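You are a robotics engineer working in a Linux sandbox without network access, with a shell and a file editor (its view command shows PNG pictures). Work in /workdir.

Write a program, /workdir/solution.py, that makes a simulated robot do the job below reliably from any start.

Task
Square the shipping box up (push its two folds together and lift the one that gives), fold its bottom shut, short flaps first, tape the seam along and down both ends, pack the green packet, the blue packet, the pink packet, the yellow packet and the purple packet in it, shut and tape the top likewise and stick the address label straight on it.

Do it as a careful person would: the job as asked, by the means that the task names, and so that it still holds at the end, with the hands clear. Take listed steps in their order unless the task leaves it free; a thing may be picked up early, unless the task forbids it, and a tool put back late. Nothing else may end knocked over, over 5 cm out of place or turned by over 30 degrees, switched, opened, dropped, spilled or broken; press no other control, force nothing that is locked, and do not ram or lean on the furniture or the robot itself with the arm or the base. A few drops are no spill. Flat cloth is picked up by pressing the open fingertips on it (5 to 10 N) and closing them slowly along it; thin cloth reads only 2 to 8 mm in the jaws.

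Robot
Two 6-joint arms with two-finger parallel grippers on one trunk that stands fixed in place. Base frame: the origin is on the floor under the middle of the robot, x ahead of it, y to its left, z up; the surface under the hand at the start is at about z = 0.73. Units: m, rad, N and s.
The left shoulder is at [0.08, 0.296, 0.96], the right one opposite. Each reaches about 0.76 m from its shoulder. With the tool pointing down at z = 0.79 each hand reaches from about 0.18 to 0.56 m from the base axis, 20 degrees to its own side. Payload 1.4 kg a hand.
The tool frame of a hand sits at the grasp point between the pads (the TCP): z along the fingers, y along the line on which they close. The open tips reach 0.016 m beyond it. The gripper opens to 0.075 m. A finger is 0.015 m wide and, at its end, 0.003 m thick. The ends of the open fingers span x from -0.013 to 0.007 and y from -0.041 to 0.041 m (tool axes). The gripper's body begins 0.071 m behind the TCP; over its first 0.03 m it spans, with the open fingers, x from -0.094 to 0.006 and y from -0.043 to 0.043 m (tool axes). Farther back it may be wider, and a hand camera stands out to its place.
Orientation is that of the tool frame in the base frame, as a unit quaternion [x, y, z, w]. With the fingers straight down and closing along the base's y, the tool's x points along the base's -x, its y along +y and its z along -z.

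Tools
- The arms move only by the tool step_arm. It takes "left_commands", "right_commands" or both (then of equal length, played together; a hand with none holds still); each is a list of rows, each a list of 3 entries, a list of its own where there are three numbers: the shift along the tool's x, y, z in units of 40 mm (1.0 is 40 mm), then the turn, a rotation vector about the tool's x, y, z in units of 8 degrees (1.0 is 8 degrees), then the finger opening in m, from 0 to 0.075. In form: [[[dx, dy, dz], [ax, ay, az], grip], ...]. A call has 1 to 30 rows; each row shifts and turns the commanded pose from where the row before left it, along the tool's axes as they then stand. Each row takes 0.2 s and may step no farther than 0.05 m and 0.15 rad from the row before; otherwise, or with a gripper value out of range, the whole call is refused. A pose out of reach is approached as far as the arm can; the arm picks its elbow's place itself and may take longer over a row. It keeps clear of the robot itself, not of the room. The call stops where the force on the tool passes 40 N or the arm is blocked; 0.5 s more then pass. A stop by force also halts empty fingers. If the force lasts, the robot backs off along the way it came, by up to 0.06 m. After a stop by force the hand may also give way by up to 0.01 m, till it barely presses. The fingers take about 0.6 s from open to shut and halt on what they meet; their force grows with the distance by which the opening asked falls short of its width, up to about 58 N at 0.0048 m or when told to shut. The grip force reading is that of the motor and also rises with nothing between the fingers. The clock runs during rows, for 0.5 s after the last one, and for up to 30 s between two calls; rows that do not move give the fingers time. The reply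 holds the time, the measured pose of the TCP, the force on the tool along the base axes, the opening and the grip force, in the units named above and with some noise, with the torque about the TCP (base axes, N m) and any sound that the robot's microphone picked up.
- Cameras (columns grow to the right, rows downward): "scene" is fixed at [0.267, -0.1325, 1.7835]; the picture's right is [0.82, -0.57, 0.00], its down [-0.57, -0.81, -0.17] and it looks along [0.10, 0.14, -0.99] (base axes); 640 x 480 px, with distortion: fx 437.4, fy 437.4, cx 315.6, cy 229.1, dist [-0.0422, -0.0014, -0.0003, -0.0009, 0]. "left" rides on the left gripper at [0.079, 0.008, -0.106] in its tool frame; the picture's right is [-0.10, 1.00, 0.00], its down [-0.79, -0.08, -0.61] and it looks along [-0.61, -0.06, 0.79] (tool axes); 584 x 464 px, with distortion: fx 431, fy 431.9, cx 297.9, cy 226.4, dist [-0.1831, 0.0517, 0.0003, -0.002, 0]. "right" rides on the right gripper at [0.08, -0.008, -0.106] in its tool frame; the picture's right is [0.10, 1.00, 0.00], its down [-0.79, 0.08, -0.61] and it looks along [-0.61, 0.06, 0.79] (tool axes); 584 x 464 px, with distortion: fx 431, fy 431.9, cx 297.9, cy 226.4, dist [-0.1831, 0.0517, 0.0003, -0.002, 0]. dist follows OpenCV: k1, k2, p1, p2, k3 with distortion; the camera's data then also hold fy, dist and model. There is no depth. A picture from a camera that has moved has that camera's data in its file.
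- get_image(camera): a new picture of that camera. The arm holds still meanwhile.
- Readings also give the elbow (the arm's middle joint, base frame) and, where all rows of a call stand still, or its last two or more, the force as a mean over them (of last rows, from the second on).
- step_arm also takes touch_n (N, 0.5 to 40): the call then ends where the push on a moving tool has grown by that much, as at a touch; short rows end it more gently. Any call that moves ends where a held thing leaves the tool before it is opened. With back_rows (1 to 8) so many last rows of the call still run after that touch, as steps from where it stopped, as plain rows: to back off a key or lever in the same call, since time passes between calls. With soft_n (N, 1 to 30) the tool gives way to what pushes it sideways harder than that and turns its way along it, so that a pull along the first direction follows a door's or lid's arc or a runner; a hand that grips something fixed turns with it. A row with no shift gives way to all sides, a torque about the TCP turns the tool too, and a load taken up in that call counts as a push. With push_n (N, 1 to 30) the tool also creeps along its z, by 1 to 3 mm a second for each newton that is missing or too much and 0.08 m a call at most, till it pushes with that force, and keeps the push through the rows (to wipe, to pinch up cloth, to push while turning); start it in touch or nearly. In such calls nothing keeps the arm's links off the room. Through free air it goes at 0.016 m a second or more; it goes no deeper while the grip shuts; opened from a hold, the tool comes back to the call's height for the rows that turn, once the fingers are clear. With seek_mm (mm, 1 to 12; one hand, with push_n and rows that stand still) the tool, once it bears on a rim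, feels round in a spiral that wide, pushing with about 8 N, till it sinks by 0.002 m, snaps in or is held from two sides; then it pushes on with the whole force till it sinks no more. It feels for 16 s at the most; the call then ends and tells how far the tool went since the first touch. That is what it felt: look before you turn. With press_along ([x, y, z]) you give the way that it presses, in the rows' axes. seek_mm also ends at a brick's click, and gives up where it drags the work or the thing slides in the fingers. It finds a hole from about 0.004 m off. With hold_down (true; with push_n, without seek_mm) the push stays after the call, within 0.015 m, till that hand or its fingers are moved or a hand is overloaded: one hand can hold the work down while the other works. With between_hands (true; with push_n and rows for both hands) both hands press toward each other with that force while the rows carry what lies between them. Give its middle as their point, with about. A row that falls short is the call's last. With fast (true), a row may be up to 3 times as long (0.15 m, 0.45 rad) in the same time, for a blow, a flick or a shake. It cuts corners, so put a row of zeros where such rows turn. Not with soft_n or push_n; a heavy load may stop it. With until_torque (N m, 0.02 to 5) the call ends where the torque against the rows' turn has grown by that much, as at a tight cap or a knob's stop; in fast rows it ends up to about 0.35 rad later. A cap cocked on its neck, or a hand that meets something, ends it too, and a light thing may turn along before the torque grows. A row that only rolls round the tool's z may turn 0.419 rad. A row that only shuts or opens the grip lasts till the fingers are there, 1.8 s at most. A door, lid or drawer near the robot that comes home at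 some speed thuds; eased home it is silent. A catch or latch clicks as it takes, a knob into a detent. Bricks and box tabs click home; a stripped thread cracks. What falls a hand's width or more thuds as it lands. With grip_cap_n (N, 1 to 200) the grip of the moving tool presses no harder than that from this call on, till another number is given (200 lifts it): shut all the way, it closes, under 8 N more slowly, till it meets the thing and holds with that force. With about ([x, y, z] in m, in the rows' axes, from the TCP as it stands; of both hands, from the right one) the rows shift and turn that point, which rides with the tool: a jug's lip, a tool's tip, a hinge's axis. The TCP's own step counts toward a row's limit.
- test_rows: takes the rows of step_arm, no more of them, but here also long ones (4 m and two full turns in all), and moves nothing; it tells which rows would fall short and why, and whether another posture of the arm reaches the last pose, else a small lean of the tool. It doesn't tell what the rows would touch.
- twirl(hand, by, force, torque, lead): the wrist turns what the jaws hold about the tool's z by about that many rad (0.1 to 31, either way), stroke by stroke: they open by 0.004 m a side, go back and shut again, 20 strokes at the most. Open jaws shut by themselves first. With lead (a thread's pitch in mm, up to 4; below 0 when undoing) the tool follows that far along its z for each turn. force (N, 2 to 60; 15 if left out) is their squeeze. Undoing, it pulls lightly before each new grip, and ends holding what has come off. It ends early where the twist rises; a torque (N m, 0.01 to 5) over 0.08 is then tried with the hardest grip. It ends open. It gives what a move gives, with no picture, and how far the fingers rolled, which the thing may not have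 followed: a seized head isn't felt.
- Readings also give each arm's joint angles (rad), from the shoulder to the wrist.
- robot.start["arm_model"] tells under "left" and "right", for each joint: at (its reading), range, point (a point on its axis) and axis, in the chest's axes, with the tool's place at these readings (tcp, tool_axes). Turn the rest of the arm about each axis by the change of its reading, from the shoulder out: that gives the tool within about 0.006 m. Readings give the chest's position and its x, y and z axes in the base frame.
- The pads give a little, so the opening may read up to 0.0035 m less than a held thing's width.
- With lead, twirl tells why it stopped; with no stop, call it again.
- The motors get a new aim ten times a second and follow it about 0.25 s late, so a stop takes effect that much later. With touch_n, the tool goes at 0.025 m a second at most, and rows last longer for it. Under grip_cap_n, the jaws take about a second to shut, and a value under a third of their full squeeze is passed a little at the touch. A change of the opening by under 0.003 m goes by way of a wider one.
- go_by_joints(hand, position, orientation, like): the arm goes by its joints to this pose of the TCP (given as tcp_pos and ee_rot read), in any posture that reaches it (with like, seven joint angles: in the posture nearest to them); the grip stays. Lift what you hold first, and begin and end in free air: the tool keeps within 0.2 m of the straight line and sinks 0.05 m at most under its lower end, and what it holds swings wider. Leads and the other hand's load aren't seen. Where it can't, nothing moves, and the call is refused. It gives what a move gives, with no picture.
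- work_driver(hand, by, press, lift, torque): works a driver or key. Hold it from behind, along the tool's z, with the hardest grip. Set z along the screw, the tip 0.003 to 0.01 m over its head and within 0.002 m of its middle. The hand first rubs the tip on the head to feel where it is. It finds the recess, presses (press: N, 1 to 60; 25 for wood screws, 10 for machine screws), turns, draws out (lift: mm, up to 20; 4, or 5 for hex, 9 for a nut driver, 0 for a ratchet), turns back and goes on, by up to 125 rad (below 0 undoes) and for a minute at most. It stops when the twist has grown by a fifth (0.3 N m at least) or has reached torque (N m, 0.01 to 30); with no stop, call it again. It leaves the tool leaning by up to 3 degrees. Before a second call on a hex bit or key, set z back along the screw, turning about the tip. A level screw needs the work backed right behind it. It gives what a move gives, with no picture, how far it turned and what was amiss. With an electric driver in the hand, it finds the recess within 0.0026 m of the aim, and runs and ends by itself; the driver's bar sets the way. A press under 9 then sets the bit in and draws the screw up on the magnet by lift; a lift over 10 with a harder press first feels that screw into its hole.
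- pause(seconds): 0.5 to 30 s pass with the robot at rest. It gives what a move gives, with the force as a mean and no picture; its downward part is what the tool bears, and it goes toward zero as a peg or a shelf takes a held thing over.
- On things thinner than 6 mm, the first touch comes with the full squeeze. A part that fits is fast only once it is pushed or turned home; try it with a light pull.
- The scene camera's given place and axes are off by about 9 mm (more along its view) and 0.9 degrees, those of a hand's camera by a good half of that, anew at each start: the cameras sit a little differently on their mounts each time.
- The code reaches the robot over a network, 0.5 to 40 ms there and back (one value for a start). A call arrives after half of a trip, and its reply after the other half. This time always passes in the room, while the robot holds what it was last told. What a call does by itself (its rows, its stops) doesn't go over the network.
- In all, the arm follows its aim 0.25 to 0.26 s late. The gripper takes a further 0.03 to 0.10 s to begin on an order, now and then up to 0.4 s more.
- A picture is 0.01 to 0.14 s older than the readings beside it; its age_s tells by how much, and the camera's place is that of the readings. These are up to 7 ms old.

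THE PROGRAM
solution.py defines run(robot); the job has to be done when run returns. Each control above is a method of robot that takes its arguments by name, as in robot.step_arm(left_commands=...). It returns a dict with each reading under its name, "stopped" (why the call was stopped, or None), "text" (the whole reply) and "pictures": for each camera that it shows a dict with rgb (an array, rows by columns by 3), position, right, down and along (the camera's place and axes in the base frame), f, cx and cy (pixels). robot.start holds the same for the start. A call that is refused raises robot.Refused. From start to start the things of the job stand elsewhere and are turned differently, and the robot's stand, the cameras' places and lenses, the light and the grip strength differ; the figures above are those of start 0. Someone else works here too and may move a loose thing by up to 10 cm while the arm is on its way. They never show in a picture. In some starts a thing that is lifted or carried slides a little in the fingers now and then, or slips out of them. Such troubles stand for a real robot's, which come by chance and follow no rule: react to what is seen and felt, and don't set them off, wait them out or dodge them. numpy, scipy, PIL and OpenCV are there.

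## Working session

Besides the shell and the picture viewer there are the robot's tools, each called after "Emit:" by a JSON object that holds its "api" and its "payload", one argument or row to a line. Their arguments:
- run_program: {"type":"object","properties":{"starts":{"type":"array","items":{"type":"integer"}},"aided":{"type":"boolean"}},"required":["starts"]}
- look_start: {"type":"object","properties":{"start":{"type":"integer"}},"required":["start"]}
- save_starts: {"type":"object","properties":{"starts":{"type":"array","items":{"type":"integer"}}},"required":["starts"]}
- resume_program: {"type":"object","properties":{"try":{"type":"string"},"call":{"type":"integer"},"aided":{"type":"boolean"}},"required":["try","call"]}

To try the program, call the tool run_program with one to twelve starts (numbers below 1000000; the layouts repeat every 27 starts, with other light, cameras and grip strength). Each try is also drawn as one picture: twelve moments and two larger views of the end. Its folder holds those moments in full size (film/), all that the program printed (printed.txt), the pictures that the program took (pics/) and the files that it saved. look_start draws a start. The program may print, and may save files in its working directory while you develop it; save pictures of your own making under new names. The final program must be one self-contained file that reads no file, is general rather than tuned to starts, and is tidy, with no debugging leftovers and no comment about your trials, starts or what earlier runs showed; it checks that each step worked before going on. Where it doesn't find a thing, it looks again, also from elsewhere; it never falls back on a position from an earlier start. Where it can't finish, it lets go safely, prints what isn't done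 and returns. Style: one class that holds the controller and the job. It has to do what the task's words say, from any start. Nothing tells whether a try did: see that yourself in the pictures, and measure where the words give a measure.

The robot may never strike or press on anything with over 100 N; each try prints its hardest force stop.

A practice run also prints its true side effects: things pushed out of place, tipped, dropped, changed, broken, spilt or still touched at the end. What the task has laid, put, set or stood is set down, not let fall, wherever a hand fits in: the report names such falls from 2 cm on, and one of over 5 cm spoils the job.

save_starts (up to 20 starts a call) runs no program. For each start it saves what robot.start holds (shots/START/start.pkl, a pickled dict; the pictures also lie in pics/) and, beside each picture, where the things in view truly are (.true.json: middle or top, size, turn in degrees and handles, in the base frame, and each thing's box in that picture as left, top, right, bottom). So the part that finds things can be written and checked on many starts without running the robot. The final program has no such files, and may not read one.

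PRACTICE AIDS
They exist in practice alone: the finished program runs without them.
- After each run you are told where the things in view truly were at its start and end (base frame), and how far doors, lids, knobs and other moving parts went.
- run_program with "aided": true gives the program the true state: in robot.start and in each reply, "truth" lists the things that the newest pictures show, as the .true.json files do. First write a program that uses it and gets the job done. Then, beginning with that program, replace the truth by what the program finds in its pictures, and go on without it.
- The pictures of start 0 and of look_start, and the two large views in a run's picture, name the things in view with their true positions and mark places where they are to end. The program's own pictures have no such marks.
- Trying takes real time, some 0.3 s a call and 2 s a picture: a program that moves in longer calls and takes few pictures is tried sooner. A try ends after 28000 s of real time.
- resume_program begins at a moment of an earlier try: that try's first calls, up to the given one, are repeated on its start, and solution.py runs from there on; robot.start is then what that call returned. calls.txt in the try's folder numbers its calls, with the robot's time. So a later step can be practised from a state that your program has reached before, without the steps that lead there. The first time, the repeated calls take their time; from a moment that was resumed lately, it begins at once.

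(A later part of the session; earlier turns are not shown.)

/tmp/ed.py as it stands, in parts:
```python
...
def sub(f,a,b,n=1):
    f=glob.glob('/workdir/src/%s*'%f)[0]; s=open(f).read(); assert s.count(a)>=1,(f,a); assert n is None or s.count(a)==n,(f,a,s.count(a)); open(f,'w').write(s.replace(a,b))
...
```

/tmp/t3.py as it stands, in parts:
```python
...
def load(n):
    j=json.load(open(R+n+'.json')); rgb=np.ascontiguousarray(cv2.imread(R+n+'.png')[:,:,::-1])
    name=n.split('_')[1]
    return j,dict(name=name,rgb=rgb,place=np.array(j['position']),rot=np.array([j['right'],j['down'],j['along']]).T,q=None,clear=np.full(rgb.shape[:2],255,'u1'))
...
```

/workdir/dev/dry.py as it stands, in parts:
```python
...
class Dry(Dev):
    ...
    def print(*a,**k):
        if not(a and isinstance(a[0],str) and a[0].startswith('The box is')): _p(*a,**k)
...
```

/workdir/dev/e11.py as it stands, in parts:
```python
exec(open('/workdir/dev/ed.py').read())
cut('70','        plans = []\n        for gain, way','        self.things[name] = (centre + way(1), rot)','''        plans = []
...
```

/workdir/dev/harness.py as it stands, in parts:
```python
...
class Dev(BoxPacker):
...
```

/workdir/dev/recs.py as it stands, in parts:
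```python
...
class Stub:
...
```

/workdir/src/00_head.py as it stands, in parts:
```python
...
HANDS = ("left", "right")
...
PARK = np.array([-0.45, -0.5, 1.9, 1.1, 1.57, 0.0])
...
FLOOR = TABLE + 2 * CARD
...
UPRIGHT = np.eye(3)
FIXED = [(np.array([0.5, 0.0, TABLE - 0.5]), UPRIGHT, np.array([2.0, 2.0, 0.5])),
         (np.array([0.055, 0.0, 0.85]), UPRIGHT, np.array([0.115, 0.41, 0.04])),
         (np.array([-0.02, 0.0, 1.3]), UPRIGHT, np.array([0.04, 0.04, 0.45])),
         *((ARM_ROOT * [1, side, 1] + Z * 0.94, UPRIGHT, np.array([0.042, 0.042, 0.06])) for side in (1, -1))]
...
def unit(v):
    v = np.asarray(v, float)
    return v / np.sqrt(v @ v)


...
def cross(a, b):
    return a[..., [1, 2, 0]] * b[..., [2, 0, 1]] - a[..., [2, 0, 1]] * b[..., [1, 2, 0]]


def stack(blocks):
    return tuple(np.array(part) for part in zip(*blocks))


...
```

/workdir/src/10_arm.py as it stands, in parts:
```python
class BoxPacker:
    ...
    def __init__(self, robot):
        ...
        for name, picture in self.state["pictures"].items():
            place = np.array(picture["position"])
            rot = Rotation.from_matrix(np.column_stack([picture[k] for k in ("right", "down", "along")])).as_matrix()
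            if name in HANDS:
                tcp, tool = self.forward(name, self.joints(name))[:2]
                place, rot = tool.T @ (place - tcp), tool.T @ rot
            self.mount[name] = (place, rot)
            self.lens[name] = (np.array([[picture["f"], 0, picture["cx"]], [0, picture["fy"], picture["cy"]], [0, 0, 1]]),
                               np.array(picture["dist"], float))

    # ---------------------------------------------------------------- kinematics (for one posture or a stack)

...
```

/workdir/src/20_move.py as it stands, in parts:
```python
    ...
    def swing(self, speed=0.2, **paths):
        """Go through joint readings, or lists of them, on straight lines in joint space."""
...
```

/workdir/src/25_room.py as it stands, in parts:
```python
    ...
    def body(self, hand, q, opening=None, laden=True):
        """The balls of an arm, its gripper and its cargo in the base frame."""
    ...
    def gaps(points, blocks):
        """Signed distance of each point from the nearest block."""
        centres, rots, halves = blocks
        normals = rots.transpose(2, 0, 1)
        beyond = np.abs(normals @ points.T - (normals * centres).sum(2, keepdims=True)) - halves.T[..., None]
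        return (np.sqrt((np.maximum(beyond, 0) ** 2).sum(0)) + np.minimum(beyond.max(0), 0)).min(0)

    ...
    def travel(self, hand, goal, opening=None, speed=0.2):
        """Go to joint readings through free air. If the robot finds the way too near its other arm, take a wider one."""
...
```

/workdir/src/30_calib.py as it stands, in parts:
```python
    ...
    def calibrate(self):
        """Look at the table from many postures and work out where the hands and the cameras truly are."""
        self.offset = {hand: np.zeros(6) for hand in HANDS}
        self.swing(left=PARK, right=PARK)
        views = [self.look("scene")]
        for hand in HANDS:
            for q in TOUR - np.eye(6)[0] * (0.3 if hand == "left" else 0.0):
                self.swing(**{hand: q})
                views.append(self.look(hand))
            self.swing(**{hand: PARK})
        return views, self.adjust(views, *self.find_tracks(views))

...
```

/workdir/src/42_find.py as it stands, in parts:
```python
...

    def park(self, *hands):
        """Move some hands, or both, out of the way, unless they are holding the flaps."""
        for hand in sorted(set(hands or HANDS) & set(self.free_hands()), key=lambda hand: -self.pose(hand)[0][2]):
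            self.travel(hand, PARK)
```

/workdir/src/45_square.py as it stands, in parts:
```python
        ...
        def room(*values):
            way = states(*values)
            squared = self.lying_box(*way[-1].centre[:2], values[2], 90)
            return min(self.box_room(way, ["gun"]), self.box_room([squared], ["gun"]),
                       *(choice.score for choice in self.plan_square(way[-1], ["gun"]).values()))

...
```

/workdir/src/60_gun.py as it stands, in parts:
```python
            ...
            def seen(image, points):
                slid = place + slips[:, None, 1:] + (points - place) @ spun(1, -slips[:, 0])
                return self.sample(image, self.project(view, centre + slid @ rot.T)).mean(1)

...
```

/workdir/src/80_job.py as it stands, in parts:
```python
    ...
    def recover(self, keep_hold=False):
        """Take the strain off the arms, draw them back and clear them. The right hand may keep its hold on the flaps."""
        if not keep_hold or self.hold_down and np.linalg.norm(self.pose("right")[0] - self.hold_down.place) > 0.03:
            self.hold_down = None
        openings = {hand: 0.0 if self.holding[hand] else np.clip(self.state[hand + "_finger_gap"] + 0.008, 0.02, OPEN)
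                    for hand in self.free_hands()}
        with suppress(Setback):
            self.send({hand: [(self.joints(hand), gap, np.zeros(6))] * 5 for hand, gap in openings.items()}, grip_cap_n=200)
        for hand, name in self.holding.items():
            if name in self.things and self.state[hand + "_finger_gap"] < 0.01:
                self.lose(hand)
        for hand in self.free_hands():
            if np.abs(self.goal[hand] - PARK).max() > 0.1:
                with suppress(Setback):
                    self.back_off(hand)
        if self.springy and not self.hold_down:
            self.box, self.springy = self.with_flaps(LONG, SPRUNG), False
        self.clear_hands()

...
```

View /workdir/v/m.png

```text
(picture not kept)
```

```bash
cd /workdir && python3 dev/mont.py 4 0.55 $(ls runs/067_start212/v*_left.png | tail -7) $(ls runs/067_start212/v*_scene.png | tail -1) && cp v/m.png v/m2.png; sed -n '/def return_gun/,/^$/p;/def stow_gun/,/^$/p;/def take_gun/,/^$/p' src/60_gun.py; sed -n '/def seal/,$p' src/65_tape.py; grep -E "SETBACK" runs/067_start221/log.txt | cut -c1-150
```

```text
    def take_gun(self, choice):
        """Grasp the gun by its handle and lift it."""
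        self.approach("gun", left=choice)
        centre, rot = self.things["gun"]
        self.move(0.08, left=choice.route[1])
        self.fingers(5, left=0.0)
        self.check(0.015 < self.state["left_finger_gap"] < 0.028, "the fingers have missed the gun's handle")
        place, tool = self.pose("left")
        place, tool = rot.T @ (place - centre), rot.T @ tool
        self.hold_gun(np.array([place[0], HANDLE[1], place[2]]), axes(tool[:, 2] * [1, 0, 1], Y * tool[1, 1]))
        self.move(0.05, left=self.gun_way(centre + Z * 0.06, rot))

    def stow_gun(self, left_of):
        """See that the gun lies to the left of a line and, if that can be, so that the hand can take it backward for taping."""
        def outline(pose):
            return self.edge_points(placed(SOLIDS["gun"], *pose), 0.025)[0]

    def return_gun(self):
        """Put the gun back where it lay."""
        def judge(backward, floor, lean):
            return self.plan_grasps((self.things["gun"], lean, backward), (self.gun_home, lean, backward), floor=floor)

    def seal(self):
        """Shut the long flaps of the upper end over the short ones and tape them."""
        if not self.hold_down:
            self.veer = 0
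            self.fold_short()
            choices = self.bring_box([0.3, 0.03, 15], [0.47, 0.22, 50], ((0.37, 0.06, 29), (0.425, 0.08, 32))[self.upper_end()],
                                     lambda: min(self.tape_room(), self.label_room() if self.upper_end() else np.inf),
                                     lambda: dict(self.plan_long(), hold=self.plan_hold()))
            self.ready_gun()
            self.fold_long({hand: choices[hand] for hand in ("right", "left")})
        self.aim_tape()
        self.ready_gun()
        self.take_gun(self.ready_grasp())
        self.tape_seam()
#161 SETBACK the tape doesn't take tape_seam < seal
#193 SETBACK the tape doesn't take tape_seam < seal
#223 SETBACK the tape doesn't take tape_seam < seal
#254 SETBACK the tape doesn't take tape_seam < seal
```

View /workdir/v/m2.png

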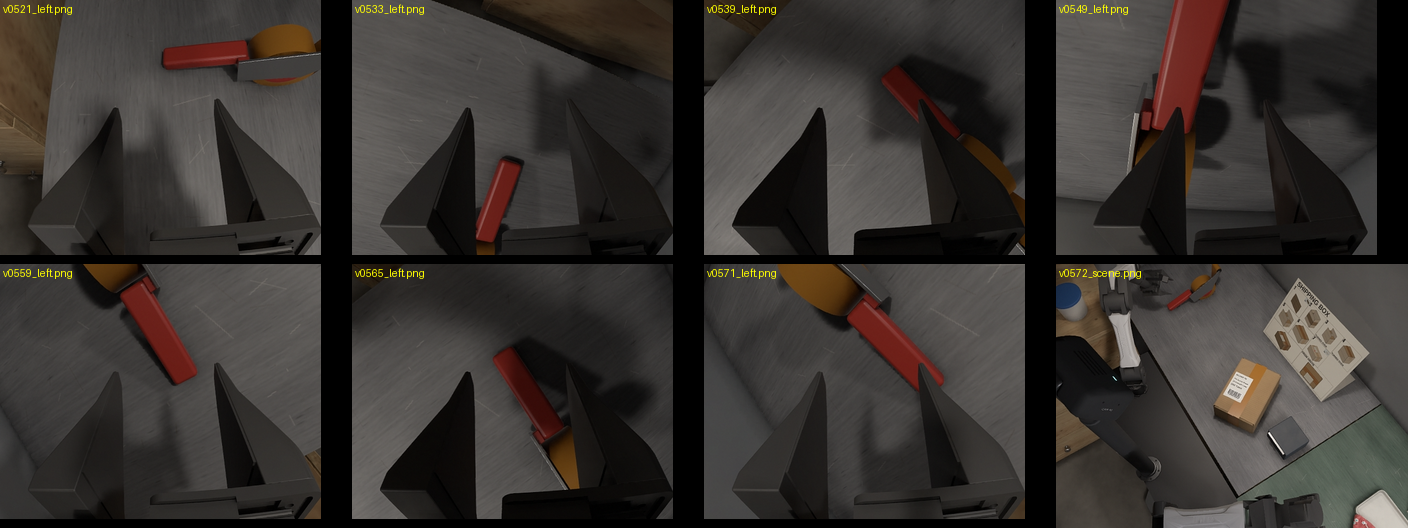

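```bash
cd /workdir && grep -n "PARK" src/*.py | cut -c1-150; cat > /tmp/p6.py <<'E'
exec(open('/workdir/dev/ed.py').read())
sub('10','''                               np.array(picture["dist"], float))
''','''                               np.array(picture["dist"], float))
        self.parking = {hand: self.find_parking(hand) for hand in HANDS}
''')
sub('30','''        self.swing(left=PARK, right=PARK)
''','''        self.swing(**self.parking)
''')
sub('30',"self.swing(**{hand: PARK})","self.swing(**{hand: self.parking[hand]})")
sub('42',"self.travel(hand, PARK)","self.travel(hand, self.parking[hand])")
sub('80',"self.goal[hand] - PARK","self.goal[hand] - self.parking[hand]")
sub('42','''    def park(self, *hands):''','''    def find_parking(self, hand):
        """The posture in which an arm waits. It is turned farther out if it would hide the work from the scene camera."""
        eye = self.mount["scene"][0]
        rays = np.array([unit([x, y, FLOOR] - eye) for x, y in product(np.linspace(0.25, 0.65, 9), np.linspace(-0.15, 0.35, 11))])

        def hidden(turned):
            balls = self.body(hand, PARK - np.eye(6)[0] * turned)
            return (np.linalg.norm(cross(rays[:, None], balls[:, :3] - eye), axis=2) < 1.3 * balls[:, 3] + 0.016).any(1).mean()

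        return PARK - np.eye(6)[0] * min((0.0, 0.3, 0.6, 0.9), key=lambda turned: max(hidden(turned), 0.1) + 0.15 * turned)

    def park(self, *hands):''')
E
python3 /tmp/p6.py; cat > /tmp/t6.py <<'E'
exec(open('/workdir/dev/recs.py').read())
import json
os.chdir('/tmp'); d=Dev(Stub()); print(d.low,d.high); seen=set()
for f in sorted(glob.glob('/workdir/runs/06*/pics/000_scene.json')+glob.glob('/workdir/shots/*/pics/000_scene.json')):
    eye=np.array(json.load(open(f))['position'])
    if tuple(eye) in seen: continue
    seen.add(tuple(eye)); d.mount['scene']=(eye,None)
    rays = np.array([unit([x, y, FLOOR] - eye) for x, y in product(np.linspace(0.25, 0.65, 9), np.linspace(-0.15, 0.35, 11))])
    for h in HANDS:
        H=[]
        for t in (0,.3,.6,.9,1.2):
            b=d.body(h,PARK-np.eye(6)[0]*t); H.append((np.linalg.norm(cross(rays[:, None], b[:, :3] - eye), axis=2) < 1.3 * b[:, 3] + 0.016).any(1).mean())
        if H[0]>0.08: print(f.split('/')[3],h,eye,np.round(H,2),d.find_parking(h)[0])
print(len(seen))
for t in (.6,.9): b=d.body('left',PARK-np.eye(6)[0]*t); print(t,d.gaps(b[:,:3],stack([(np.array([0.02,0.66,1.0]),UPRIGHT,np.array([.08,.06,.06]))])).min(),d.room(b,stack(FIXED),None,False))
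E
python3 /tmp/t6.py; sed -n '/def tape_seam/,/def seal/p' src/65_tape.py; for s in 221 217; do grep -E "SETBACK|SIGHT|VEER" runs/067_start$s/log.txt | cut -c1-100; done | head -40
```

```text
src/00_head.py:32:PARK = np.array([-0.45, -0.5, 1.9, 1.1, 1.57, 0.0])
src/30_calib.py:168:        self.swing(left=PARK, right=PARK)
src/30_calib.py:174:            self.swing(**{hand: PARK})
src/42_find.py:172:            self.travel(hand, PARK)
src/75_label.py:34:        self.travel("right", PARK, speed=0.15)
src/80_job.py:16:            if np.abs(self.goal[hand] - PARK).max() > 0.1:
[-2.583 -1.536  0.46  -1.536  0.035 -2.059] [3.019 2.059 3.054 1.536 3.107 2.059]
065_start208 left [0.342 0.77  1.543] [0.14 0.06 0.   0.   0.  ] -0.45
067_start215 left [0.133 0.631 1.376] [0.69 0.89 0.85 0.27 0.  ] -1.35
82
0.6 0.08213904031349616 [2.253   inf]
0.9 0.05079357614875765 [2.253   inf]
    def tape_seam(self):
        """Roll the tape up the near wall, along the seam and down the far wall, and cut it. The right hand holds the box.

        Under pressure the roller would jump at the box's edges and leave gaps, so it is lifted round them.
        """
        self.travel("left", self.posture("left", *self.tape_route()[0][:2]), speed=0.15)
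        self.sight_gun(0.0)
        self.check(self.find_veer() > 0.15, "the gun has slid in the jaws")
        tail, hold = TAILS[self.upper_end()], self.plan_hold()
        try:
            near, top = self.start_tape(tail)
        except Halted:  # the robot finds the gun too near the hand that holds the flaps
            self.hold_down = None
            raise
        self.check(self.roller()[2] > -0.005, "the roller didn't get onto the box")
        with suppress(Halted):  # the robot may stop the gun short of its other arm
            self.roll_tape(0.05, (-0.06, 0, 0, 0, TOP_PRESS))
        top += self.sounds
        self.check("rip" in top, "the tape doesn't take")
        self.springy, self.hold_down = False, None
        self.resync()
        self.sight_gun(0.007)
        with suppress(Halted):
            self.roll_tape(0.05, (self.roller()[0] + 0.003, 0, 0, 0, TOP_PRESS))
        top, level = top + self.sounds, self.roller()[2] - ROLLER_RADIUS
        self.change_hold(hold)
        top += self.roll_tape(0.05, (0, 0, -10, 0, TOP_PRESS), (0.06, 0, -25, 0, TOP_PRESS), (0.085, 0, LAST_TILT, 0, TOP_PRESS))
        last = END - 0.012 - (self.roller()[0] - 0.085)
        top += self.roll_tape(0.03, (last, 0, LAST_TILT, 0, TOP_PRESS))
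        far = self.roll_tape(0.05, (last, level, LAST_TILT), (END + 0.018, level, LAST_TILT),
                             (END + 0.004, level - 0.014, LAST_TILT, 90))
        far += self.roll_tape(0.04, (END, level - 0.014, LAST_TILT, 90), (END, level - 0.014, LAST_TILT, 90, WALL_PRESS))
        self.check(self.roller()[2] < level + 0.005, "the roller didn't get over the far edge")
        far += self.roll_tape(0.03, (END, -tail, LAST_TILT, 90, WALL_PRESS))
        cut = self.cut_tape(tail)
        self.move(0.08, left=self.tape_route()[-2:])
        self.move(0.12, right=hold.route[::-1])
        self.check("rip" in near and "rip" in far + cut and top.count("rip") >= 6 and "snap" not in top + far,
                   "the tape has a gap")
        self.check(self.sight_gun(0.007) < 0.02, "the tape has run off the seam")

    def ready_gun(self):
        self.stow_gun(self.box.centre[1] + 0.32)
        self.check(self.ready_grasp().score > 0.2, "the gun doesn't lie ready")

    def find_veer(self):
        """Let the gun veer as far as its reach needs. Returns the room that it then has."""
        rooms = {}
        for self.veer in (0, 3, 6, 9):
            rooms[self.veer] = min(self.tape_room(), 0.8)
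        self.veer = max(rooms, key=rooms.get)
        return rooms[self.veer]

    def aim_tape(self):
        """See where the box has got to under the hand that holds it, and that the gun can follow its seam."""
        views = self.peek("left", self.seam()[0] + Z * 0.005, 0.3)
        self.check(self.follow("box", views + [self.look("scene")], 0.0)[0] > 0.25, "the box isn't in sight")
        if self.find_veer() < 0.3:
            self.hold_down = None
            raise Setback("the seam is out of the gun's reach")

    def seal(self):
#143 VEER 0 room 0.61
#156 SIGHT shift 11.4 turned -2.5 true piv 0.5 roller off [-5. -2.  2.]
#161 SETBACK the tape doesn't take tape_seam < seal
#176 VEER 0 room 0.58
#188 SIGHT shift 4.0 turned -0.4 true piv 0.2 roller off [-3. -2.  2.]
#193 SETBACK the tape doesn't take tape_seam < seal
#207 VEER 0 room 0.51
#218 SIGHT shift 3.1 turned -0.4 true piv 0.5 roller off [-3. -1.  3.]
#223 SETBACK the tape doesn't take tape_seam < seal
#238 VEER 0 room 0.52
#249 SIGHT shift 5.1 turned -0.8 true piv 0.7 roller off [-4. -1.  4.]
#254 SETBACK the tape doesn't take tape_seam < seal
#285 VEER 0 room 1.50
#296 SIGHT shift 16.5 turned -4.4 true piv -0.0 roller off [-4. -2. -0.]
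#303 SIGHT shift 1.7 turned 0.0 true piv -0.4 roller off [-6.  1. -2.]
#316 SIGHT shift 3.1 turned 0.0 true piv -0.0 roller off [-4. -0. -3.]
#508 VEER 0 room 1.19
#519 SIGHT shift 4.5 turned -0.8 true piv 1.3 roller off [-3. -2.  5.]
#526 SIGHT shift 1.1 turned 0.0 true piv 0.8 roller off [-5.  0.  2.]
#539 SIGHT shift 2.8 turned 0.0 true piv 0.8 roller off [-2. -2.  1.]
#111 SETBACK not where it was: box confirm < aim_anew < approach < approach < carry_box < roll_box <
#158 VEER 0 room 1.50
#172 SIGHT shift 17.9 turned -5.4 true piv -0.6 roller off [-5. -0.  0.]
#182 SIGHT shift 1.6 turned 0.0 true piv -0.9 roller off [-6. -1. -2.]
#193 SETBACK the tape has a gap tape_seam < seal
#216 VEER 0 room 1.50
#230 SIGHT shift 2.6 turned 0.9 true piv -0.8 roller off [-4. -2.  1.]
#240 SIGHT shift 4.0 turned 0.0 true piv -1.6 roller off [-7. -2. -3.]
#251 SETBACK the tape has a gap tape_seam < seal
#274 VEER 0 room 1.50
#288 SIGHT shift 3.1 turned 0.8 true piv -1.0 roller off [-3. -2.  1.]
#298 SIGHT shift 7.1 turned -1.5 true piv 0.1 roller off [-6. -2.  3.]
#309 SETBACK the tape has a gap tape_seam < seal
#333 VEER 0 room 1.50
#348 SIGHT shift 2.3 turned -0.8 true piv 1.0 roller off [-3. -2.  6.]
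#358 SIGHT shift 1.2 turned 0.0 true piv 0.1 roller off [-6. -1.  2.]
#371 SIGHT shift 3.8 turned 0.0 true piv 0.3 roller off [ 1. -3. -0.]
#545 VEER 0 room 1.03
#559 SIGHT shift 3.1 turned 0.5 true piv -1.1 roller off [-4. -2.  1.]
#569 SIGHT shift 4.2 turned 0.0 true piv -1.1 roller off [-5. -2. -2.]
```

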